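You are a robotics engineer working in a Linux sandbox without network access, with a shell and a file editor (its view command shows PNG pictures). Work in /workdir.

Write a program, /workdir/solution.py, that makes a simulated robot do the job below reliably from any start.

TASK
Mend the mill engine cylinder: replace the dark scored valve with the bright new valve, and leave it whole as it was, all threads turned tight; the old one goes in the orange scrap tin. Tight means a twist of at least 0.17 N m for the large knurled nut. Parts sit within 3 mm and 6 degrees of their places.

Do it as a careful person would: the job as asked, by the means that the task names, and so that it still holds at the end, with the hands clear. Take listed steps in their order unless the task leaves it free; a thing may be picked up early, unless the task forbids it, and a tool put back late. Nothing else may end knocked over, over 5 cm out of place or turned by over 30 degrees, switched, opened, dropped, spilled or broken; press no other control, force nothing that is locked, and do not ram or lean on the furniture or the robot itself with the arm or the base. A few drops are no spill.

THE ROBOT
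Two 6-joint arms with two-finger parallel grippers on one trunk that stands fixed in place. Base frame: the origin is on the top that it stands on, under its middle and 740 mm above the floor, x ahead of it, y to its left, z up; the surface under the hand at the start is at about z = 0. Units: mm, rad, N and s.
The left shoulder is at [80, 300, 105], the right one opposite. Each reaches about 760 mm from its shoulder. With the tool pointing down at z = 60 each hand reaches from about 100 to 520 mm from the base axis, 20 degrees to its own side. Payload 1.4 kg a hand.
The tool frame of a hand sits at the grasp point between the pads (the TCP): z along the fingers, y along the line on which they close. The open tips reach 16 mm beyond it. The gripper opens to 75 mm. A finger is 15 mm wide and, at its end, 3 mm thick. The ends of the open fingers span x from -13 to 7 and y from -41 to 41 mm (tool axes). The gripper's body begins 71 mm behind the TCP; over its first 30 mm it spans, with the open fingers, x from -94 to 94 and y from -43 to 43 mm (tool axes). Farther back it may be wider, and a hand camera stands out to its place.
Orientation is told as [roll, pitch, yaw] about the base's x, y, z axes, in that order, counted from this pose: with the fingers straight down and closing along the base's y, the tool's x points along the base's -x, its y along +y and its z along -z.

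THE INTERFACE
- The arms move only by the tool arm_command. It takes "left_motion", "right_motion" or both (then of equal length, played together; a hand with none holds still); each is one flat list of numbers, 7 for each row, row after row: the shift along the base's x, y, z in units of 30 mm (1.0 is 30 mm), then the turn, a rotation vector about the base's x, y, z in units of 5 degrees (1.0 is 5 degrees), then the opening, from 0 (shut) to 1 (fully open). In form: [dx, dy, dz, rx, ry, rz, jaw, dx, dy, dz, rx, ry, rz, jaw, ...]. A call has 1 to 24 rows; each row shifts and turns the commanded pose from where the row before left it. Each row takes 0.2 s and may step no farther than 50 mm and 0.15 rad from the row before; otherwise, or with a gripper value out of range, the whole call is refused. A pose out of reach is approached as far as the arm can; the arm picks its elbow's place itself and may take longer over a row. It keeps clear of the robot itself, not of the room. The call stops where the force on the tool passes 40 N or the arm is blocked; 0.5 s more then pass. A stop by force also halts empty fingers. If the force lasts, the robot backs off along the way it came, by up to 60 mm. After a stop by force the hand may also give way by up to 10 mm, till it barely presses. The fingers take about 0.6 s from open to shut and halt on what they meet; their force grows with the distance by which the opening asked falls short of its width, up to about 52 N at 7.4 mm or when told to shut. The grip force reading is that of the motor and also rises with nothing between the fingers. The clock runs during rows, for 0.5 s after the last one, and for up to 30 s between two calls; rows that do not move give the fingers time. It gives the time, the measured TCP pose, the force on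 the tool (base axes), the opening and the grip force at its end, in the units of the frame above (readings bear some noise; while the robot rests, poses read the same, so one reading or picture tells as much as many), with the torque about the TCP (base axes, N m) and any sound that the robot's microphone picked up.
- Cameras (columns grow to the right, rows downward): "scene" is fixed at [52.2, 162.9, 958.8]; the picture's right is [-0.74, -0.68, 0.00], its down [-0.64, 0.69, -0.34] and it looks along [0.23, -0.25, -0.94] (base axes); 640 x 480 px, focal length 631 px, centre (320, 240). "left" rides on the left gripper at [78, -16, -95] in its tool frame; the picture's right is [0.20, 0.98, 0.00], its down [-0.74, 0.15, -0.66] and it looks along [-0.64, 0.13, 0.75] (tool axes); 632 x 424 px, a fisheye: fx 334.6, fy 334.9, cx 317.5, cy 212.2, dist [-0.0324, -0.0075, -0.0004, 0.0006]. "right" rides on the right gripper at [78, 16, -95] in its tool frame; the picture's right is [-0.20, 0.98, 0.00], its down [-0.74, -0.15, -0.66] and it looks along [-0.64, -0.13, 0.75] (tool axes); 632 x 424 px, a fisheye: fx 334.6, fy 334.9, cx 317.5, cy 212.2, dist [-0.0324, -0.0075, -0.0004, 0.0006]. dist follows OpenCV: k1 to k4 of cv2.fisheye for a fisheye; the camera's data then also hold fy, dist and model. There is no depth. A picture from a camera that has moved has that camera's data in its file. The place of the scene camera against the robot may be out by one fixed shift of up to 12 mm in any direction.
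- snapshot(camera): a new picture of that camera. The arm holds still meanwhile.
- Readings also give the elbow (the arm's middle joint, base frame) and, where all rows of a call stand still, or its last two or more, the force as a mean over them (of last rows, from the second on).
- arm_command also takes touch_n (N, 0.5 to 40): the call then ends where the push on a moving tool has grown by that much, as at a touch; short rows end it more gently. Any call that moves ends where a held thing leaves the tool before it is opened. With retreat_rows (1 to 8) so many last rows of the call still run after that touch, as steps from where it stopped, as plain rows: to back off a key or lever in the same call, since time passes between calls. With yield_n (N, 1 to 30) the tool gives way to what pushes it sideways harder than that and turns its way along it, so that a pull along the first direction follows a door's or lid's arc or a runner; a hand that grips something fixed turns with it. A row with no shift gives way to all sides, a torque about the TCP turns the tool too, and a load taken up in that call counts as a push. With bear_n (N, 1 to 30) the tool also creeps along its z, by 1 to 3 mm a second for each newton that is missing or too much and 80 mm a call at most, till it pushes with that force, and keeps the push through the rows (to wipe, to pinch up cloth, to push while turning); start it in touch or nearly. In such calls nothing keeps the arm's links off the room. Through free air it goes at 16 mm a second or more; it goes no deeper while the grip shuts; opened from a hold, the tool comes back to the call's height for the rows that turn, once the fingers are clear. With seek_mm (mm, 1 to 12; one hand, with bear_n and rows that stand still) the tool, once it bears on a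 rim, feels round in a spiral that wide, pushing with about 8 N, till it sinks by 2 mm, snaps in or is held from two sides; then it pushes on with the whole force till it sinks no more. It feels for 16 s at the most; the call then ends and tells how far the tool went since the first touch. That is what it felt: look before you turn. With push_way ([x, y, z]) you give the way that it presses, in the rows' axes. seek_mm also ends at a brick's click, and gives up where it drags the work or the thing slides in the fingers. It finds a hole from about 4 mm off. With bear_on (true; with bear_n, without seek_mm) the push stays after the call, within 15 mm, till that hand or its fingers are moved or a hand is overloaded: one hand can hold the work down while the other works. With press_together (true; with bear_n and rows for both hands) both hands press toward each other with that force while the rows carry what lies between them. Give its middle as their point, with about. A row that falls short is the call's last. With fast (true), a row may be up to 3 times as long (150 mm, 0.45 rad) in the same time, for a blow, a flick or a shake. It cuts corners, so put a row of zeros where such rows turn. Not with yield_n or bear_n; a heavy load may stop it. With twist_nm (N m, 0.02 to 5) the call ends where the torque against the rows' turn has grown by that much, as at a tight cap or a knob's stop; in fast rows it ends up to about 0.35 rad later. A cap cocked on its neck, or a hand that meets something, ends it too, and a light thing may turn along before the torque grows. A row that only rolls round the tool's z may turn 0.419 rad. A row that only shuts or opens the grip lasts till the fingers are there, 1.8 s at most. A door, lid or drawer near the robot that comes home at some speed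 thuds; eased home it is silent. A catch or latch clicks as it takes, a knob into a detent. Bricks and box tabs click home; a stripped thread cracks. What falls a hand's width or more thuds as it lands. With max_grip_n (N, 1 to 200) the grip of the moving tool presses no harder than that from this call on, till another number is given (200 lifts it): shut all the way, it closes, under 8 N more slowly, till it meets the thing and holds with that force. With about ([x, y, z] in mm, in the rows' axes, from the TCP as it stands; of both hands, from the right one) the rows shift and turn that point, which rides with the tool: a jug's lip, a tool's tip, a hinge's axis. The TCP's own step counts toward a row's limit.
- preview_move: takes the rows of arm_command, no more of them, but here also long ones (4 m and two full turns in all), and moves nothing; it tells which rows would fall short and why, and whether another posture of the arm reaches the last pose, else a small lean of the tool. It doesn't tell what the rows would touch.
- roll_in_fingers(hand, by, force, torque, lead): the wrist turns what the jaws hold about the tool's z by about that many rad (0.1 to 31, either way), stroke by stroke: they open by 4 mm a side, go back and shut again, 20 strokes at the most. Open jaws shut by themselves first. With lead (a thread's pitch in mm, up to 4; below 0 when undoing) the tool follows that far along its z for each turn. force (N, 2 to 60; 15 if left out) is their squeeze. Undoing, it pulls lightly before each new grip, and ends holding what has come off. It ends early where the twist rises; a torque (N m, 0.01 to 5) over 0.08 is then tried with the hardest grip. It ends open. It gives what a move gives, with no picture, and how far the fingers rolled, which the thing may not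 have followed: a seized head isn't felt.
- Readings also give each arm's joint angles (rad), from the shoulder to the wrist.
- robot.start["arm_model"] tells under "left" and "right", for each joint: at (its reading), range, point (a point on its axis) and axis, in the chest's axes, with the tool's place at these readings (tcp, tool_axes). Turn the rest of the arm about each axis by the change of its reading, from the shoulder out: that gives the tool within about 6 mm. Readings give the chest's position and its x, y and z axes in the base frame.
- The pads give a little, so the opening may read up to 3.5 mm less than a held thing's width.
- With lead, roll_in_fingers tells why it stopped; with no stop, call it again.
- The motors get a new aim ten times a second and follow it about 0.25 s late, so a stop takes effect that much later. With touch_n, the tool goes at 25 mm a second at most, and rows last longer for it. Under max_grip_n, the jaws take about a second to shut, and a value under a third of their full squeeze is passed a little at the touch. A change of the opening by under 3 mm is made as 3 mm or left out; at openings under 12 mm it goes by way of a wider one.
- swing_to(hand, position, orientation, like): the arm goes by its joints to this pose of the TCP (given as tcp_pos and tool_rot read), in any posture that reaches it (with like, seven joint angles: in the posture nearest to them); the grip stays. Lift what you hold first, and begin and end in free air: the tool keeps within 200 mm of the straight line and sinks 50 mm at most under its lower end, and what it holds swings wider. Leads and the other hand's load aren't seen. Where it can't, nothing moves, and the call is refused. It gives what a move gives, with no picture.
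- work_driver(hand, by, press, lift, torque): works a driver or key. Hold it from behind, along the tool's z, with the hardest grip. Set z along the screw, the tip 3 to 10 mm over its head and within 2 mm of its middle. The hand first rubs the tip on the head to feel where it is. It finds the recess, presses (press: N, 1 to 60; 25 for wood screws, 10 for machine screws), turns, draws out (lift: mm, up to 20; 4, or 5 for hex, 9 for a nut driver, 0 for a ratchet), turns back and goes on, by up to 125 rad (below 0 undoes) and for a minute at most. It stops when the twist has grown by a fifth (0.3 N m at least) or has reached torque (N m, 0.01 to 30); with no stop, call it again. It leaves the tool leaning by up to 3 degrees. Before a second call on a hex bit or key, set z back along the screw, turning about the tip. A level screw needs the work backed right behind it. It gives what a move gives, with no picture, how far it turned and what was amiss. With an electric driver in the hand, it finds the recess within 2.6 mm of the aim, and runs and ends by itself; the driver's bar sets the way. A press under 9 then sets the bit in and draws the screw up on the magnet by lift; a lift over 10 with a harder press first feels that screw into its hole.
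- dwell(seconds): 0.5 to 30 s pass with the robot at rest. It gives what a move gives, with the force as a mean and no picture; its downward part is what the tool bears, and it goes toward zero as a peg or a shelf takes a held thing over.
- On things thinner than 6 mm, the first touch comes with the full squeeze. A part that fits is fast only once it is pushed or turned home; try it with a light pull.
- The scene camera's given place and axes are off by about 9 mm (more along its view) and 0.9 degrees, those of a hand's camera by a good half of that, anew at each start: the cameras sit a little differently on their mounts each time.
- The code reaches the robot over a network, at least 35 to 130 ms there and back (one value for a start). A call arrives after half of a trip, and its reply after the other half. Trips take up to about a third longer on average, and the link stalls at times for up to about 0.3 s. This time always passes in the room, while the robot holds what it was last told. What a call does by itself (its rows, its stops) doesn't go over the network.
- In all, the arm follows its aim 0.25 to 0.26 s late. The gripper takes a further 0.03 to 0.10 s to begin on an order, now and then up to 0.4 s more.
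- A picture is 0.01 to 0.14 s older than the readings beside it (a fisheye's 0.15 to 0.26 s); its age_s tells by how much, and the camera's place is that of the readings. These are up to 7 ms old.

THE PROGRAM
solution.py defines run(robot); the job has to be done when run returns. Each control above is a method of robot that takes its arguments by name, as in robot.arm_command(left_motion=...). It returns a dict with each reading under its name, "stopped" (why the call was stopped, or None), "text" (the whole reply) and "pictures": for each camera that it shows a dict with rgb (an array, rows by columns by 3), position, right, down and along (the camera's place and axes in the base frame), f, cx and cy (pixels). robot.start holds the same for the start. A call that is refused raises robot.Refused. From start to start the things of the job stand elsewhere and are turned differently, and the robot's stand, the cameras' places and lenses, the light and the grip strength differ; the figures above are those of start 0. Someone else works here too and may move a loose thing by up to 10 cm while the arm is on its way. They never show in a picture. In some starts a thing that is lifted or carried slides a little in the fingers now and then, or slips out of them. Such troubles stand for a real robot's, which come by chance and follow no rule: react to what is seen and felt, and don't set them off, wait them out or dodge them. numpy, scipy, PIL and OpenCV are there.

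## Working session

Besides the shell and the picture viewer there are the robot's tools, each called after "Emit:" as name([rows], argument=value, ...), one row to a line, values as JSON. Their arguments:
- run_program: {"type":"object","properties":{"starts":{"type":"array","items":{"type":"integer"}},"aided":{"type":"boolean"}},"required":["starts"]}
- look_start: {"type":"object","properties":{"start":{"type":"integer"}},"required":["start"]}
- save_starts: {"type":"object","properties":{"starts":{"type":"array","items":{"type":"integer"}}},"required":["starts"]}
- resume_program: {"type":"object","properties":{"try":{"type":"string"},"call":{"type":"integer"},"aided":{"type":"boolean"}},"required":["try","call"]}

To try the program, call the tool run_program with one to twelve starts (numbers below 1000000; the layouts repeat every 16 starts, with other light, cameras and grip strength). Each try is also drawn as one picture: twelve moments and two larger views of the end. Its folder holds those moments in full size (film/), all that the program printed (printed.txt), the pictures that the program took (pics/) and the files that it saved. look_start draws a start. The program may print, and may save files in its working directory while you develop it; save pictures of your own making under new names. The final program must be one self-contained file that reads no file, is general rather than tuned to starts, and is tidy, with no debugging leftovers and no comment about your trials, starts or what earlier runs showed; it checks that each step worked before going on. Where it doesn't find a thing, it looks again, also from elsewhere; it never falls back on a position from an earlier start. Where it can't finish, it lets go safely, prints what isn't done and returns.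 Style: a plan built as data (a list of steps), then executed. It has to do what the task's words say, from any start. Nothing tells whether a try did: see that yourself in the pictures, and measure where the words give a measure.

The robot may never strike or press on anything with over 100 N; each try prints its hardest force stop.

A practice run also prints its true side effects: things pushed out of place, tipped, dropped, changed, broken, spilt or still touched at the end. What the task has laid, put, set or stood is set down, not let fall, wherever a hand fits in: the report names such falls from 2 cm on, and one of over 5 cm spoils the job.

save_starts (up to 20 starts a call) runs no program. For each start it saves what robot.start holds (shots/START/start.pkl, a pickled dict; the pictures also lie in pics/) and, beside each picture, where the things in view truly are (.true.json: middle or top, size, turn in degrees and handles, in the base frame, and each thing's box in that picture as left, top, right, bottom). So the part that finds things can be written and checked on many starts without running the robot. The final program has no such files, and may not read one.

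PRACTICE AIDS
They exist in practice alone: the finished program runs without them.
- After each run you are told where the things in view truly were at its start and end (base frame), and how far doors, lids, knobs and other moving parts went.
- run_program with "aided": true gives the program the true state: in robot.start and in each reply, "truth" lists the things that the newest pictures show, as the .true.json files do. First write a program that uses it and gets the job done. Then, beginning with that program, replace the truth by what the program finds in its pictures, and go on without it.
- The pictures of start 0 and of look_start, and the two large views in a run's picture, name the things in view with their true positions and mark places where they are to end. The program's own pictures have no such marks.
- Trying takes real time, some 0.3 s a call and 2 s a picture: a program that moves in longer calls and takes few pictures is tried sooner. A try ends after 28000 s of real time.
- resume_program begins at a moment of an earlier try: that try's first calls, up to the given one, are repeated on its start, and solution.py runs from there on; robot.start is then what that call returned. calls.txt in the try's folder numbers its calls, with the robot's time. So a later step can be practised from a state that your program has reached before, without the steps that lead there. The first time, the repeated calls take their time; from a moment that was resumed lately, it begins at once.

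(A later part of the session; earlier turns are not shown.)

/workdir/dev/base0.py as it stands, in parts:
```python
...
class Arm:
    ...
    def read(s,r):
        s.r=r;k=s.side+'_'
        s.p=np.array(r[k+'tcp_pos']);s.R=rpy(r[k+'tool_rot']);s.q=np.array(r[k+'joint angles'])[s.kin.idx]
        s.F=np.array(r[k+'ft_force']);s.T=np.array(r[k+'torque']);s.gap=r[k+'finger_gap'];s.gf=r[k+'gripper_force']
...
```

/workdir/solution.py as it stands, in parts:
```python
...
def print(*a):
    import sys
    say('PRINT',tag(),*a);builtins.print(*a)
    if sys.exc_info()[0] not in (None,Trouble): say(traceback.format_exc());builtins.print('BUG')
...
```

```bash
cd /workdir; cat dev/src/*.py > solution.py; sed -n 322,421p dev/src/85_handling.py; cat dev/src/80_moves.py
```

```text
    """Moves a part to a free spot in the receiver's reach, tipping it towards upright. Tells whether a hand could."""
    plans, to_go = [], turns_to_go(part, part.frame[2, :3])
    for arm in bench.arms:
        room, spot = Room(bench, arm, part), free_spots(bench, [arm, receiver], part, 65)[0]
        effort = 25 * (arm is not receiver) + 25 * (not arm.calibrated)
        effort += max(0.0, length(arm.base[:2] - part.frame[:2, 3]) - 480)
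        hands = [hand_pose(spot, arm.bearing(spot) + turned * DEG, pitch * DEG)[:3, :3]
                 for turned in (90, -90, 60, -60, 0) for pitch in range(-40, 41, 5)]
        for grip in grips(part):
            tool = part.frame @ inverse(grip)
            if room.opening(tool, width_of(part, grip)):
                spare = min(room.finger_room(shifted(tool, UP * 6), width_of(part, grip) + 9), room.body_room(tool), 8)
                cost = 2 * grip[2, 3] - 3 * spare + 40 * count_alike(tool, part.missed + arm.barred) + effort
                cannot_tip = to_go > 0 and abs(grip[1, 2]) > 0.5
                for order, axes in enumerate(hands):
                    up = axes[2] @ grip[:3, :3]
                    off_flat = np.arccos(min(1.0, max(abs(up[2]), np.abs(up[:2]).max()))) / DEG
                    slant = slant_of(tool) + slant_of(axes)
                    no_better = np.trace(axes.T @ tool[:3, :3]) > 2 or cannot_tip
                    if off_flat < 26 and not (no_better and length(spot[:2] - part.frame[:2, 3]) < 40):
                        left_over = 100 * turns_to_go(part, up) + 30 * cannot_tip + off_flat
                        plans.append((cost + left_over + 0.3 * slant + 0.1 * order, arm, room, spot, grip, axes))
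    for _, arm, room, spot, grip, axes in sorted(plans, key=lambda plan: plan[0]):
        if room.opening(shifted(resting_tool(arm, part, grip, spot, axes), UP), width_of(part, grip)):
            grasp(bench, arm, part, grip)
            put_down(bench, arm, lambda: spot, axes)
            part.sure = False
            return True
    return False


def pushes(bench, arm, part, by):
    """Level pushes that would take a part farther into the open, as (cost, way, the hand's pose behind the part).

    A slab that stands on its edge is pushed near its top, to lay it over.
    """
    middle, room, above_ground = part.frame[:3, 3], Room(bench, arm, part), Room(bench, arm, part)
    above_ground.boxes, tall = room.boxes[2:], part.extent(part.frame[2, :3])
    on_edge = tall > 20 and abs(part.frame[2, 2]) < 0.3
    corners = place(part.frame, CORNERS * part.half) + 2 * UP
    leans = [np.zeros(3)] + [tilt * DEG * way for tilt in (-30, 30) for way in np.eye(3)[:2]]
    for angle in np.arange(0, 360, 15) * DEG:
        way = turn((0, 0, angle))[:, 0]
        path = [room.distance(corners + way * along).min() for along in np.linspace(0, by, 6)]
        if min(path) > min(path[0], 1.5) - 2.5 and (not on_edge or abs(way @ part.frame[:3, 2]) > 0.97):
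            gain = min(above_ground.distance((middle + way * by)[None])[0] - part.radius, 30)
            behind = middle - way * (part.extent(way @ part.frame[:3, :3]) + 13) + UP * (tall - 6) * on_edge
            for height, lean, turned in itertools.product((-1.5, 3.5), leans, range(-90, 91, 30)):
                axes = turn(lean) @ hand_pose(behind, arm.bearing(behind) + turned * DEG)[:3, :3]
                tool = pose(behind + UP * height - FINGER_TIP * axes[:, 2], axes)
                again = count_alike(tool, part.missed + arm.barred)
                yield 0.3 * slant_of(tool) + height + 0.03 * abs(turned) + 30 * again - gain, way, tool


def shove(bench, part, by=40.0):
    """Pushes a part that no hand can take out into the open with the fingertips."""
    for arm in sorted(bench.arms, key=lambda arm: arm is not bench.main):
        before, after = Room(bench, arm), Room(bench, arm, part)
        for _, way, tool in sorted(pushes(bench, arm, part, by + 10), key=lambda push: push[0]):
            if before.opening(tool, 0) and all(after.opening(shifted(tool, way * k * by), 0) for k in (0.4, 0.8, 1.2)):
                part.missed.append(tool)
                engage(bench, arm)
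                arm.set_jaw(9)
                travel(bench, arm, arm.lifted(tool, HOVER))
                bench.look(arm)
                arm.slide(tool, 5)
                line_up(bench, arm, lambda: tool, 1.5)
                part.frame, part.sure = shifted(part.frame, way * by), False
                arm.slide(shifted(tool, way * 1.2 * by), 3)
                arm.slide(shifted(tool, way * by), 3)
                return rise(arm, HOVER)
    part.sure = False
    raise Trouble(f"neither hand can get at the {part.name}")


def fetch(bench, arm, part, suits):
    """Gets a part into a hand with a grip that suits, moving and turning it first if need be."""
    for other in bench.arms:
        if other.held and (other is not arm or other.held is not part or not suits(other.grip)):
            set_aside(bench, other)
    for _ in range(8):
        if arm.held:
            return
        if not part.sure:
            locate(bench, part)
        room = Room(bench, arm, part)
        usable = [grip for grip in grips(part)
                  if suits(grip) and room.opening(part.frame @ inverse(grip), width_of(part, grip))]
        if usable:
            grasp(bench, arm, part, min(usable, key=lambda grip: awkwardness(room, part, grip)))
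        elif not any(relay(bench, thing, arm) for thing in [part] + neighbours(bench, part, 12) if thing.sure):
            shove(bench, part)
    if not arm.held:
        raise Trouble(f"the {part.name} cannot be got into the hand")


def awkwardness(room, part, grip):
    tool = part.frame @ inverse(grip)
    roll, again = room.arm.solve(tool)[0][5], count_alike(tool, part.missed + room.arm.barred)
    return slant_of(grip) + 3 * grip[2, 3] + 2 * abs(roll) + 8 * again - 0.6 * min(room.body_room(tool), 15)


# ---------------------------------------------------------------- moving clear of things

HOVER = 45.0
CYLINDER_BOXES = (((-48, -28, 24), (48, 28, PORT_FACE)), ((48, -9, 46), (57, 9, 65)), ((57, -4, 52), (78, 4, 60)),
                  SEAT_RIM, ((-32, -3, PORT_FACE), (-26, 3, STUD_TOP)), ((26, -3, PORT_FACE), (32, 3, STUD_TOP)))


def finger_points(gap):
    rims = np.array([[(6.2, 0, 15.5), (6.2, 3, 15.5), (-6.6, 0, 15.5), (-6.6, 3, 15.5)],
                     [(6.2, 1, -11), (6.2, 7.5, -11), (-30, 1, -11), (-30, 7.5, -11)],
                     [(6.2, 2, -55), (6.2, 24, -50), (-70, 3, -55), (-70, 24, -55)]])
    rims = np.concatenate([rims, [[0.7 * rim[1] + 0.3 * rim[3], 0.35 * rim[1] + 0.65 * rim[3]] for rim in rims]], 1)
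    points = np.vstack([np.linspace(rims[0], rims[1], 4), np.linspace(rims[1], rims[2], 5)[1:]]).reshape(-1, 3)
    return np.vstack([(points + (0, gap / 2, 0)) * (1, side, 1) for side in (-1, 1)])


def body_balls(arm, tool):
    """The middles and radii of balls that fill the gripper's body with its corners, the camera and the wrist."""
    balls = np.vstack([[(x, y, -64, 4) for x in (-91, -72) for y in (-54, -36, 36, 54)], arm.balls])
    middles, radii = place(tool, balls[:, :3]), balls[:, 3]
    sideways = unit(np.cross(UP, middles[-1] - arm.base))
    outward = unit(np.cross(tool[:3, 2], sideways))
    motors = middles[-1] + [55 * outward, 75 * np.cross(outward, sideways)]
    return np.vstack([middles, motors]), np.r_[radii, 50, 55]


class Room:
    """The boxes that a hand has to keep clear of."""

    def __init__(self, bench, arm, without=None):
        self.arm, origin = arm, np.eye(4)
        self.boxes = [(origin, (-900, -900, -50), (900, 900, 0)), (origin, *BOARD), (origin, *BASE_PLATE)]
        self.boxes += [(origin, *box) for box in CYLINDER_BOXES]
        self.boxes.append((pose((0, 205, 0), turn((-25 * DEG, 0, 0))), (-360, 0, -20), (300, 150, 300)))
        self.boxes += [(arm.root, (-50, -50, 0), (50, 50, 90)), (arm.root, (-150, -30, 0), (20, 30, 900))]
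        self.boxes += [(pose(arm.base), (-45, -45, 0), (45, 45, 130))]
        self.boxes += [(pose(other.base), (-80, -80, 0), (80, 80, 500)) for other in bench.arms if other is not arm]
        self.boxes += [(pose(spot), (-20, -20, 0), (20, 20, 25)) for spot in bench.clutter]
        for part in bench.parts.values():
            if part.frame is not None and part is not arm.held and part is not without:
                if part.sure:
                    self.boxes += [(part.frame, *box) for box in part.boxes]
                elif part.frame[2, 3] < 50:
                    reach = np.array([part.radius, part.radius, part.half[2] + 4])
                    self.boxes.append((pose(part.frame[:3, 3]), -reach, reach))

    def stacked(self):
        frames, lows, highs = map(np.array, zip(*self.boxes))
        return frames[:, :3, :3], frames[:, None, :3, 3], lows[:, None], highs[:, None]

    def distance(self, points):
        axes, origins, lows, highs = self.stacked
        local = (points - origins) @ axes
        beyond = np.maximum(lows - local, local - highs)
        return (np.linalg.norm(np.maximum(beyond, 0), axis=-1) + np.minimum(beyond.max(axis=-1), 0)).min(axis=0)

    def finger_room(self, tool, gap):
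        return float(self.distance(place(tool, finger_points(gap))).min())

    def body_room(self, tool):
        middles, radii = body_balls(self.arm, tool)
        return float((self.distance(middles) - radii).min())

    def hand_room(self, tool):
        """The room round the hand as it is now, with what it holds."""
        room = min(self.finger_room(tool, self.arm.gap), self.body_room(tool))
        if self.arm.held:
            room = min(room, self.distance(place(tool @ self.arm.grip, CORNERS * self.arm.held.half)).min())
        return room

    def opening(self, tool, width):
        """The widest useful opening with which the hand can come down to a pose and grip there, or None."""
        if self.body_room(tool) < 5 or self.finger_room(tool, width) < 1.5 or not self.arm.reaches(tool, 0.015):
            return None
        stops = [self.arm.backed(tool, height) for height in (0, 15, 30, HOVER)]
        if not all(self.arm.reaches(stop, 0.015) and self.body_room(stop) > 5 for stop in stops):
            return None
        for gap in (width + 18, width + 9):
            if all(self.finger_room(stop, gap) > 1.5 for stop in stops):
                return gap
        return None


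def count_alike(tool, others):
    """How many of these poses are about the same as this one."""
    steps = [step_between(tool, other) for other in others]
    return sum(length(step[:3]) < 12 and length(step[3:]) < 18 * DEG for step in steps)


def joint_line(first, last, pace=0.09):
    count = int(np.abs((last - first) / pace).max() + 1)
    return list(np.linspace(first, last, count + 1)[1:])


def tucked(arm, bearing):
    """A pose of the hand high over everything, near the arm's own foot."""
    return hand_pose(arm.base + (210 * np.cos(bearing), 210 * np.sin(bearing), 250), bearing, -27 * DEG)


def routes(arm, goal):
    """Ways to a pose, the quickest first, as lists of joint angles: up, perhaps by way of high poses, and down."""
    def column(end, joints):
        stops = (arm.leaning(shifted(end, UP * height)) for height in range(20, 200 - int(end[2, 3]), 20))
        return [joints] + [arm.joints_for(stop) for stop in itertools.takewhile(lambda stop: stop is not None, stops)]

    def duration(route):
        return np.linalg.norm(np.diff(route, axis=0) * (1, 1, 1, 0.5, 0.5, 0.3), axis=1).sum()

    ups, downs = column(arm.tool, arm.joints), column(goal, arm.joints_for(goal))
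    upright = [arm.leaning(hand_pose((*end[:2, 3], 165), arm.heading(end))) for end in (arm.tool, goal)]
    upright = [arm.joints_for(stop) for stop in upright if stop is not None]
    high = [np.r_[arm.joints_for(tucked(arm, arm.bearing(end[:3, 3])))[:5], stops[-1][5]]
            for end, stops in ((arm.tool, ups), (goal, downs))]
    byways = ([], upright[:1], upright[1:], upright, high[:1], high[1:], high)
    return sorted((ups[:i + 1] + byway + downs[j::-1] for byway in byways
                   for i in range(len(ups)) for j in range(len(downs))), key=duration)


def travel(bench, arm, goal):
    """Takes the hand to a pose, clear of whatever is in the way."""
    arm.joints_for(goal)
    room = Room(bench, arm)
    room.boxes += [(other.tool, (-100, -65, -230), (100, 65, 16)) for other in bench.arms if other is not arm]
    ends = [(end, room.hand_room(end)) for end in (arm.tool, goal)]

    def spare_at(tool):
        steps = [(step_between(tool, end), there) for end, there in ends]
        needed = min(there - 2 + 0.25 * length(step[:2]) + 10 * length(step[3:]) for step, there in steps)
        return room.hand_room(tool) - min(18.0, needed)

    @functools.cache
    def spare_on(first, last):
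        return min(min(spare_at(arm.tool_at(joints)), arm.own_room(joints) - 55)
                   for joints in joint_line(np.array(first), np.array(last)))

    spare, best = -10.0, None
    for route in routes(arm, goal):
        legs = list(itertools.pairwise(map(tuple, route)))
        if spare < 0 and all(spare_on(*leg) > spare + 0.5 for leg in legs):
            spare, best = min(spare_on(*leg) for leg in legs), route
    pace = np.array([0.05] * 5 + [0.1]) if arm.held else 0.09
    if best is None or not arm.follow([joints for leg in itertools.pairwise(best)
                                       for joints in joint_line(*leg, pace)] + best[-1:]):
        arm.barred.append(goal)
        raise Trouble(f"the {arm.side} hand has no free way")


def calibrate(bench, arm):
    """Finds how the hand's camera sits, from pictures of the fingers."""
    for distance, height in ((170, 100), (230, 130), (200, 80)):
        spot = hand_pose(arm.pivots[0] * (1, 1, 0) + (distance, 0, height), 0, 25 * DEG)
        travel(bench, arm, arm.root @ spot)
        shots = []
        for gap in (75, 22, 45):
            arm.set_jaw(gap)
            shots.append((arm.snap(), arm.gap))
        mount, agree = calibrate_mount(shots, arm.mount)
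        if agree > 0.55:
            arm.mount, arm.calibrated = mount, True
            return
    raise Trouble(f"the {arm.side} camera does not show the fingers")


def retire(bench, arm):
    """Takes a hand up and out of the way."""
    rest = arm.root @ hand_pose(arm.pivots[0] * (1, 1, 0) + (200, 0, 370), 0, -62 * DEG)
    if length(step_between(arm.tool, rest)[:3]) > 30:
        travel(bench, arm, rest)


def engage(bench, arm):
    """Makes an arm the working one."""
    for other in bench.arms:
        if other is not arm:
            retire(bench, other)
    if not arm.calibrated:
        calibrate(bench, arm)
    if not arm.oriented:
        look_round(bench, arm, 70, (0, -0.7, 0.7))
    if not arm.oriented:
        raise Trouble(f"the {arm.side} camera does not show the cylinder")


def look_round(bench, arm, towards_base, turns):
    """Pictures from high over the cylinder, or some way towards the arm's base, with the hand turned about."""
    above, views = unit(arm.base) * min(towards_base, length(arm.base) - 185), []
    for yaw in arm.bearing(above) + np.array(turns):
        tool = arm.leaning(hand_pose((*above[:2], 165), yaw))
        if tool is not None:
            travel(bench, arm, tool)
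            views.append(bench.look(arm))
    return views
```

```bash
cd /workdir/dev/src; cat 10_geom.py 50_arm.py 70_bench.py
```

```text
"""Mends the mill engine cylinder: strips it, swaps the scored valve for the new one and builds it up again.

The motors' readings are too rough for the work, so every close move is steered by the hand's camera: the edges of the
known shapes are laid on its pictures. PLAN, at the end of the file, lists the steps. Units: mm, rad, N and N m.
"""
import collections
import functools
import itertools

import cv2
import numpy as np
from scipy.spatial import ConvexHull
from scipy.spatial.transform import Rotation

# ---------------------------------------------------------------- geometry

DOWN = np.diag([-1.0, 1.0, -1.0])
UP = np.array([0.0, 0.0, 1.0])
DEG = np.pi / 180
CORNERS = np.array(list(itertools.product((-1, 0, 1), repeat=3)))


def turn(vector):
    return cv2.Rodrigues(np.asarray(vector, float))[0]


def turn_vector(matrix):
    return Rotation.from_matrix(matrix[:3, :3]).as_rotvec()


def pose(position=(0, 0, 0), axes=None):
    out = np.eye(4)
    out[:3, 3] = position
    if axes is not None:
        out[:3, :3] = axes
    return out


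def flat(x, y, z, yaw=0.0):
    return pose((x, y, z), turn((0, 0, yaw)))


def inverse(frame):
    return pose(-frame[:3, :3].T @ frame[:3, 3], frame[:3, :3].T)


def place(frame, points):
    return np.asarray(points, float) @ frame[:3, :3].T + frame[:3, 3]


def shifted(frame, by):
    return pose(frame[:3, 3] + by, frame[:3, :3])


def nudged(frame, step):
    """The frame shifted by step[:3] and turned about its own origin by step[3:], in outer axes."""
    return pose(frame[:3, 3] + step[:3], turn(step[3:]) @ frame[:3, :3])


def step_between(start, end):
    return np.r_[end[:3, 3] - start[:3, 3], turn_vector(end[:3, :3] @ start[:3, :3].T)]


def yaw_of(frame):
    return np.arctan2(frame[1, 0], frame[0, 0])


def slant_of(frame):
    """By how many degrees a frame's z misses straight down."""
    return np.arctan2(length(frame[:2, 2]), -frame[2, 2]) / DEG


def wrapped(angle, period=2 * np.pi):
    return (angle + period / 2) % period - period / 2


def unit(vector):
    return vector / (np.linalg.norm(vector, axis=-1, keepdims=True) + 1e-12)


def length(vector):
    return float(np.linalg.norm(vector))


# ---------------------------------------------------------------- arms


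class Trouble(Exception):
    """A step did not work out."""


def hand_pose(position, yaw, pitch=0.0):
    """The fingers down at position and turned by yaw; pitch lifts the camera's side."""
    return pose(position, turn((0, 0, yaw)) @ turn((0, pitch, 0)) @ DOWN)


class Arm:
    """One arm. Its poses are in the cylinder's frame: the motors' readings, corrected by what pictures have shown."""

    JOINTS = [0, 1, 3, 4, 5, 6]
    FRICTION = np.array([4.5, 10, 8.5, 7, 5.5, 7.5]) * 1e-3
    STRAIGHTEST_ELBOW, LEAST_OWN_ROOM = 0.62, 70.0

    def __init__(self, robot, side):
        self.robot, self.side = robot, side
        model, chest = robot.start["arm_model"][side], np.array(robot.start["chest position"]).round()
        self.home = np.array(model["at"])[self.JOINTS]
        self.limits = np.array(model["range"])[self.JOINTS]
        self.pivots = np.array(model["point"])[self.JOINTS] + chest
        self.axes = unit(np.array(model["axis"])[self.JOINTS])
        self.home_pose = pose(model["tcp"] + chest, Rotation.from_matrix(np.transpose(model["tool_axes"])).as_matrix())
        self.root, self.offsets, self.sag, self.jaw = np.eye(4), np.zeros(6), np.zeros(6), 1.0
        self.held, self.grip, self.calibrated, self.oriented, self.barred = None, None, False, False, []
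        self.take(robot.start, lost_aim=True)
        self.mount = inverse(self.forward(self.joints)) @ View(robot.start["pictures"][side]).frame
        self.balls = np.array([(x, y, -78, 17) for x in (-78, -55, -32, -9) for y in (-45, -15, 15, 45)]
                              + [(*(self.mount[:3, 3] + (6, 0, -6)), 22), (40, 0, -108, 14), (-44, 0, -120, 40),
                                 (-44, 0, -160, 45)])

    def chain(self, joints):
        """The tool's pose, a point of each joint's axis and these axes, in the robot's own frame."""
        frame, pivots, axes = np.eye(4), [], []
        for pivot, axis, angle in zip(self.pivots, self.axes, joints - self.home):
            pivots.append(place(frame, pivot))
            axes.append(frame[:3, :3] @ axis)
            link = turn(axis * angle)
            frame = frame @ pose(pivot - link @ pivot, link)
        return frame @ self.home_pose, np.array(pivots), np.array(axes)

    def forward(self, joints):
        return self.chain(joints)[0]

    def with_jacobian(self, joints):
        frame, pivots, axes = self.chain(joints)
        return frame, np.vstack([np.cross(axes, frame[:3, 3] - pivots).T, axes.T])

    def own_room(self, joints):
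        """How far the hand's body is from the middle line of the upper arm."""
        frame, (_, shoulder, elbow, *_), _ = self.chain(joints)
        balls, line = place(frame, self.balls[:, :3]) - shoulder, elbow - shoulder
        beside = balls - np.outer(np.clip(balls @ line / (line @ line), 0, 1), line)
        return (np.linalg.norm(beside, axis=1) - self.balls[:, 3]).min()

    def backward(self, goal, seed=None):
        """The joint angles for a pose in the robot's own frame, or None."""
        if seed is None:
            seed = self.home.copy()
            bearing = np.arctan2(*(goal[:2, 3] - self.pivots[0, :2])[::-1])
            seed[0] = bearing * np.sign(self.axes[0, 2])
            seed[5] = wrapped(np.arctan2(-goal[0, 1], goal[1, 1]) - bearing) * np.sign(self.axes[5, 2])
        joints, scale = np.array(seed, float), np.array([1, 1, 1, 200, 200, 200])
        for _ in range(20):
            frame, jacobian = self.with_jacobian(joints)
            miss, jacobian = step_between(frame, goal) * scale, jacobian * scale[:, None]
            if length(miss) < 0.005:
                return joints
            change = np.linalg.solve(jacobian.T @ jacobian + 4 * np.eye(6), jacobian.T @ miss)
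            joints += change * min(1, 0.4 / np.abs(change).max())
        return None

    def tool_at(self, joints):
        return self.root @ self.forward(joints + self.offsets)

    @property
    def tool(self):
        return self.tool_at(self.joints)

    @property
    def base(self):
        return place(self.root, self.pivots[0] * (1, 1, 0))

    def bearing(self, position):
        return np.arctan2(position[1] - self.base[1], position[0] - self.base[0])

    def solve(self, goal, seed=None):
        """The joint readings at a pose, and how near the nearest of them comes to its end (below 0: past it)."""
        joints = self.backward(inverse(self.root) @ goal, seed)
        if joints is None:
            return None, -1.0
        joints = joints - self.offsets
        return joints, min(*(joints - self.limits[:, 0]), *(self.limits[:, 1] - joints),
                           joints[2] - self.STRAIGHTEST_ELBOW,
                           max(-0.05, (self.own_room(joints) - self.LEAST_OWN_ROOM) / 100))

    def reaches(self, goal, slack=0.03):
        return self.solve(goal)[1] > slack

    def leaning(self, goal, slack=0.04):
        """The pose itself or, where that is too high or too far, with the fingers leaning outward; else None."""
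        bearing, lean = self.bearing(goal[:3, 3]), 0.0
        while lean < 42 * DEG:
            leant = nudged(goal, np.array([0, 0, 0, np.sin(bearing), -np.cos(bearing), 0]) * lean)
            lack = slack - self.solve(leant)[1]
            if lack < 0:
                return leant
            lean += np.clip(0.7 * lack, 0.005, 0.15)
        return None

    def joints_for(self, goal, seed=None):
        joints, slack = (None, -1.0) if goal is None else self.solve(goal, seed)
        if slack < -0.08:
            raise Trouble(f"the {self.side} hand cannot reach its goal")
        return joints

    def heading(self, tool):
        """The yaw of a hand's pose, counted within half a turn of the arm's bearing."""
        bearing = self.bearing(tool[:3, 3])
        return bearing + wrapped(yaw_of(tool[:3, :3] @ DOWN) - bearing)

    def lifted(self, goal, height):
        """A pose raised by height, with the fingers leaning outward where that helps to reach it."""
        raised = shifted(goal, UP * height)
        leant = self.leaning(raised, 0.015)
        return raised if leant is None else leant

    def backed(self, goal, height):
        """The hand drawn up from a pose so that its fingers keep their distance from what lies between them."""
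        return self.lifted(shifted(goal, -goal[:3, 1] * goal[2, 1] * min(height, 24)), height)

    def take(self, reply, lost_aim=False):
        """Takes in the readings of a reply."""
        def reading(name):
            return np.array(reply[f"{self.side}_{name}"], float)
        read = pose(reading("tcp_pos"), Rotation.from_euler("xyz", reading("tool_rot")).as_matrix() @ DOWN)
        rounded = reading("joint angles")[self.JOINTS]
        joints = self.backward(read, rounded)
        self.joints = rounded if joints is None else joints
        self.gap, self.torque = float(reading("finger_gap")), reading("torque")
        if lost_aim:
            self.aim = self.joints.copy()

    def play(self, path, **options):
        """Sends the aim along a list of joint angles. Tells whether the call ran to its end."""
        largest = np.array([45, 0.14]) * (3 if options.get("fast") else 1)
        aims, rows = [self.aim], []
        for joints in path:
            start, joints = aims[-1], np.clip(joints, self.limits[:, 0] + 0.004, self.limits[:, 1] - 0.004)
            size = np.linalg.norm(step_between(self.forward(start), self.forward(joints)).reshape(2, 3), axis=1)
            count = int((size / largest).max()) + 1
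            for k in range(1, count + 1):
                aims.append(start + (joints - start) * k / count)
                step = step_between(self.forward(aims[-2]), self.forward(aims[-1]))
                rows.append([*(step[:3] / 30), *(step[3:] / (5 * DEG)), self.jaw])
        for first in range(0, len(rows), 24):
            motion = np.ravel(rows[first:first + 24]).tolist()
            reply = self.robot.arm_command(**{f"{self.side}_motion": motion}, **options)
            self.aim = aims[min(first + 24, len(rows))]
            cut_short = bool(reply["stopped"]) or "out of reach" in reply["text"]
            self.take(reply, lost_aim=cut_short)
            if self.held and self.gap < self.held.extent(self.grip[1, :3]) * 2 - 6:
                part, self.held = self.held, None
                part.frame, part.sure = self.tool @ self.grip, False
                raise Trouble(f"the {part.name} slipped out of the fingers")
            if cut_short:
                return False
        return True

    def follow(self, path, **options):
        """Moves along a list of joint angles, leading each joint by its friction and the sag that it has shown."""
        aims, start, lead = [], self.joints, self.aim - self.joints - self.sag
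        for before, joints in itertools.pairwise([start, *path]):
            change = joints - before
            lead = np.where(np.abs(change) > 1.5e-3, self.FRICTION * np.sign(change), lead)
            lead = np.clip(lead, -self.FRICTION, self.FRICTION)
            aims.append(joints + lead + self.sag)
        if not self.play(aims, **options):
            return False
        moved = np.abs(self.joints - start) > 0.025
        self.learn_sag(0.2 * moved * np.clip(path[-1] - self.joints, -0.015, 0.015))
        return True

    def slide(self, goal, pace=12.0):
        """A straight move, at pace mm a row."""
        self.joints_for(goal, self.joints)
        start, path = self.tool, [self.joints]
        step = step_between(start, goal)
        count = int(max(1, np.ceil(length(step[:3]) / pace), np.ceil(length(step[3:]) / 0.1)))
        for k in range(1, count + 1):
            path.append(self.joints_for(nudged(start, step * k / count), path[-1]))
        if not self.follow(path[1:]):
            raise Trouble(f"the {self.side} hand was stopped on its way")

    def settle(self, goal, within, tries=10):
        """Works the joints up to a pose close by, against their friction and the load. Each try allows a bit more."""
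        wanted = self.joints_for(goal, self.joints)
        for allowed in within * (1 + 0.2 * np.arange(tries)):
            miss, error = step_between(self.tool, goal), wanted - self.joints
            if length(miss[:3]) < allowed and length(miss[3:]) < allowed * DEG:
                break
            way, before, neutral = np.sign(error), self.joints, self.joints + self.sag
            aim = way * np.maximum(way * (self.aim + 0.8 * error), way * (neutral + error) + 0.6 * self.FRICTION)
            change = np.where(np.abs(error) > 1e-3, np.clip(aim - self.aim, -0.03, 0.03), 0)
            self.play([np.clip(self.aim + change, neutral - 0.04, neutral + 0.04)])
            gave = way * (self.joints - before) > 2.5e-3
            self.learn_sag(0.5 * gave * (self.aim - self.joints - self.sag - way * self.FRICTION))

    def learn_sag(self, change):
        self.sag = np.clip(self.sag + np.clip(change, -0.008, 0.008), -0.03, 0.03)

    def set_jaw(self, gap, relax=False, **options):
        """Opens or shuts the fingers; with relax, the arm stops pushing on what it touches."""
        self.jaw = float(np.clip(gap / 75, 0, 1))
        self.play([self.joints + self.sag if relax else self.aim], **options)

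    def snap(self):
        """A picture of the hand's camera, taken at rest."""
        view = View(self.robot.snapshot(camera=self.side)["pictures"][self.side])
        view.frame = self.tool @ self.mount
        view.covers = [(gripper_shape(self.gap), inverse(self.mount), 1.5)]
        return view


# ---------------------------------------------------------------- keeping track


def spot_cylinder(view):
    """The likeliest frame of the cylinder, by the colours of the board and the mat round it, and how well it fits."""
    cell = 6.0
    x, y = np.meshgrid(np.arange(-250, 900, cell), np.arange(-750, 750, cell), indexing="ij")

    def from_above(image, z):
        points = np.stack([x, y, np.full_like(x, z)], axis=-1)
        pixels = view.project(points)
        ahead = (points - view.frame[:3, 3]) @ view.frame[:3, 2] > 0
        return view.sample(image.astype(np.float32), pixels) * (view.inside(pixels) & ahead)

    wood, mat = from_above(is_wood(view), BOARD_TOP), from_above(is_mat(view), BOARD_TOP)
    blue = from_above(is_blue(view) - 0.5 * (is_wood(view) | is_mat(view)), 70)
    around = np.stack(np.meshgrid(*[np.arange(-60, 61) * cell] * 2, [0], indexing="ij"), axis=-1)[:, :, 0]
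    best = (-np.inf, None)
    for yaw in np.arange(0, 360, 3) * DEG:
        u, v = np.moveaxis(around @ turn((0, 0, yaw)), -1, 0)[:2]
        beyond = np.maximum(np.abs(u) - 270, np.abs(v - 55) - 125)
        base = (np.abs(u) < 78) & (np.abs(v) < 52)
        board, rim, body = (beyond < 0) & ~base, (beyond > 0) & (beyond < 40), (np.abs(u) < 45) & (np.abs(v) < 35)
        layers = ((wood, 1.0 * board - rim - 2.0 * base), (mat, 1.0 * rim - board - base), (blue, 8.0 * body))
        score = sum(cv2.filter2D(image, -1, weights.astype(np.float32), borderType=cv2.BORDER_CONSTANT)
                    for image, weights in layers) / board.sum()
        at = np.unravel_index(score.argmax(), score.shape)
        if score[at] > best[0]:
            best = (float(score[at]), flat(x[at], y[at], 0, yaw))
    return best[1], best[0]


class Bench:
    """The arms and the things, as far as the pictures have shown them.

    A Kalman filter holds the steady error of each joint's reading and where the cylinder stands.
    """

    STEADY_ERROR = np.array([25, 20, 20, 40, 30, 40]) * 1e-3
    PASSING_ERROR = np.array([3, 2.5, 2.5, 2.5, 2.5, 2.5]) * 1e-3

    def __init__(self, robot):
        self.robot, self.parts = robot, make_parts()
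        self.arms = [Arm(robot, "left"), Arm(robot, "right")]
        self.cylinder, self.clutter = cylinder_shape(), []
        self.state, self.doubt, self.main = np.zeros(15), None, None

    def assume_cylinder(self, frame):
        self.state = np.r_[np.zeros(12), frame[:2, 3], yaw_of(frame)]
        self.doubt = np.diag(np.r_[self.STEADY_ERROR, self.STEADY_ERROR, 18, 18, 2.5 * DEG] ** 2)
        for arm in self.arms:
            arm.oriented = False
        self.spread_state()

    def spread_state(self):
        for k, arm in enumerate(self.arms):
            arm.root = inverse(flat(self.state[12], self.state[13], 0, self.state[14]))
            arm.offsets = self.state[6 * k:6 * k + 6].copy()

    def landmarks(self):
        shape = Shape().join(self.cylinder)
        for part in self.parts.values():
            if part.fitted:
                shape.join(part.shape, part.frame)
        return shape

    def loose(self, but=None):
        """The parts that have been seen lying about."""
        return [part for part in self.parts.values() if part.frame is not None and not part.fitted and part is not but
                and all(part is not arm.held for arm in self.arms)]

    def covers(self, view, part, skin):
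        """What is known to stand in front of a part in a picture."""
        back, skipped = inverse(view.frame), [part, self.parts["tin"]] + [arm.held for arm in self.arms]
        others = [other for other in self.parts.values() if other.sure and other not in skipped]
        return [(self.cylinder, back, skin)] + [(other.shape, back @ other.frame, skin) for other in others]

    def overview(self):
        """A picture of the fixed camera, with its place set right by the board and the cylinder."""
        view = View(self.robot.snapshot(camera="scene")["pictures"]["scene"])
        told = self.arms[0].root @ view.frame
        fit = fit_edges([(view, functools.partial(view.edges, self.landmarks()))],
                        lambda values: [inverse(nudged(told, values))], [10] * 3 + [0.8 * DEG] * 3)
        view.frame = nudged(told, fit.values) if fit.agree > 0.25 else told
        return view

    def look(self, arm, trust_grip=False):
        """Takes a picture, and learns from it how a held part sits and where the hand truly is."""
        view = arm.snap()
        if arm.held:
            if not trust_grip:
                self.see_held(arm, view)
            view.covers.append((arm.held.shape, inverse(arm.mount) @ arm.grip, 1.5))
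        view.agree = self.see_landmarks(arm, view)
        return view

    def see_held(self, arm, view):
        """Finds how the held part sits. That it has slid is believed only if that fits clearly better.

        A picture tells little about how far away a small part is, so that is left as it was unless it has slid far.
        """
        ray = unit((arm.grip[:3, 3] - arm.mount[:3, 3]) * (1, 0, 1))
        ways, depth = np.array([np.cross((0, 1, 0), ray), (0, 1, 0), ray]), 2.5 if arm.held.radius > 30 else 0.1

        def grip_of(values):
            return nudged(arm.grip, np.r_[values[:3] @ ways, values[3:]])

        sights = [(view, functools.partial(view.edges, arm.held.shape))]
        fits = [fit_edges(sights, lambda values: [inverse(arm.mount) @ grip_of(values)],
                          [shift, 0.3 * shift, deep, tilt * DEG / 4, tilt * DEG, tilt * DEG / 4])
                for shift, deep, tilt in ((1, 0.4 * depth, 0.2), (2.5, depth, 3), (6, 6, 10))]
        fit = fits[np.argmax(np.array([fit.agree for fit in fits]) - (0, 0.07, 0.2))]
        if fit.agree > 0.35:
            arm.grip = grip_of(fit.values)

    def see_landmarks(self, arm, view):
        """Corrects the hand's pose by the cylinder and the board. An arm's first picture gets a wide search."""
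        own = slice(6 * self.arms.index(arm), 6 * self.arms.index(arm) + 6)
        sights, root = [(view, functools.partial(view.edges, self.landmarks()))], np.linalg.cholesky(self.doubt)

        def frames_of(values):
            state = self.state + root @ values[:15]
            tool = arm.forward(arm.joints + state[own] + values[15:])
            return [inverse(tool @ arm.mount) @ flat(state[12], state[13], 0, state[14])]

        tries, good, least = (6, 0.45, 0.35) if arm.oriented else (80, 0.57, 0.52)
        chance, best = np.random.default_rng(0), None
        for k in range(tries):
            spread = np.r_[np.ones(15), self.PASSING_ERROR * (3 if k else 1)]
            start = spread * chance.normal(size=21) * (k > 1)
            fit = fit_edges(sights, frames_of, spread, start=best.values + 0.6 * start if k % 3 == 2 else start)
            if best is None or fit.agree > best.agree + 0.04:
                best, best_spread = fit, spread
            if best.agree > good:
                break
        if best.agree < least or best.count < 20:
            return 0.0
        doubt = np.linalg.inv(0.3 * best.information + np.diag(best_spread ** -2.0))[:15, :15]
        self.state, self.doubt = self.state + root @ best.values[:15], root @ doubt @ root.T
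        self.spread_state()
        arm.offsets += best.values[15:]
        arm.oriented, view.frame = True, arm.tool @ arm.mount
        return best.agree
```

```bash
cd /workdir; cat dev/src/*.py > solution.py; python -c "import ast,sys; ast.parse(open('solution.py').read()); print('ok')"; grep -nE "open\(|truth|pickle|print\(|#" solution.py; wc solution.py; mkdir -p dev/old/src_031; cp dev/src/*.py dev/old/src_031/; md5sum solution.py
```

```text
ok
15:# ---------------------------------------------------------------- geometry
85:# ---------------------------------------------------------------- shapes
205:# ---------------------------------------------------------------- pictures
380:# ---------------------------------------------------------------- arms
608:# ---------------------------------------------------------------- the things of the job
609:# Places are told in the cylinder's frame: its origin is on the table under the valve, x points to the piston rod.
739:# ---------------------------------------------------------------- how a loose part lies
783:# ---------------------------------------------------------------- keeping track
928:# ---------------------------------------------------------------- finding loose parts
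1075:# ---------------------------------------------------------------- moving clear of things
1270:# ---------------------------------------------------------------- looking at parts
1430:# ---------------------------------------------------------------- taking and setting down
1691:# ---------------------------------------------------------------- the steps
2003:# ---------------------------------------------------------------- the plan
2041:            print(f"{step.__name__}: {trouble}")
2051:            print("Not done: " + "; ".join(words for _, _, words in PLAN[index:-1]))
2053:    print("The cylinder is mended.")
 2053 11947 97530 solution.py
0c80afca3576413487d6d2a988b3ccdc  solution.py
```

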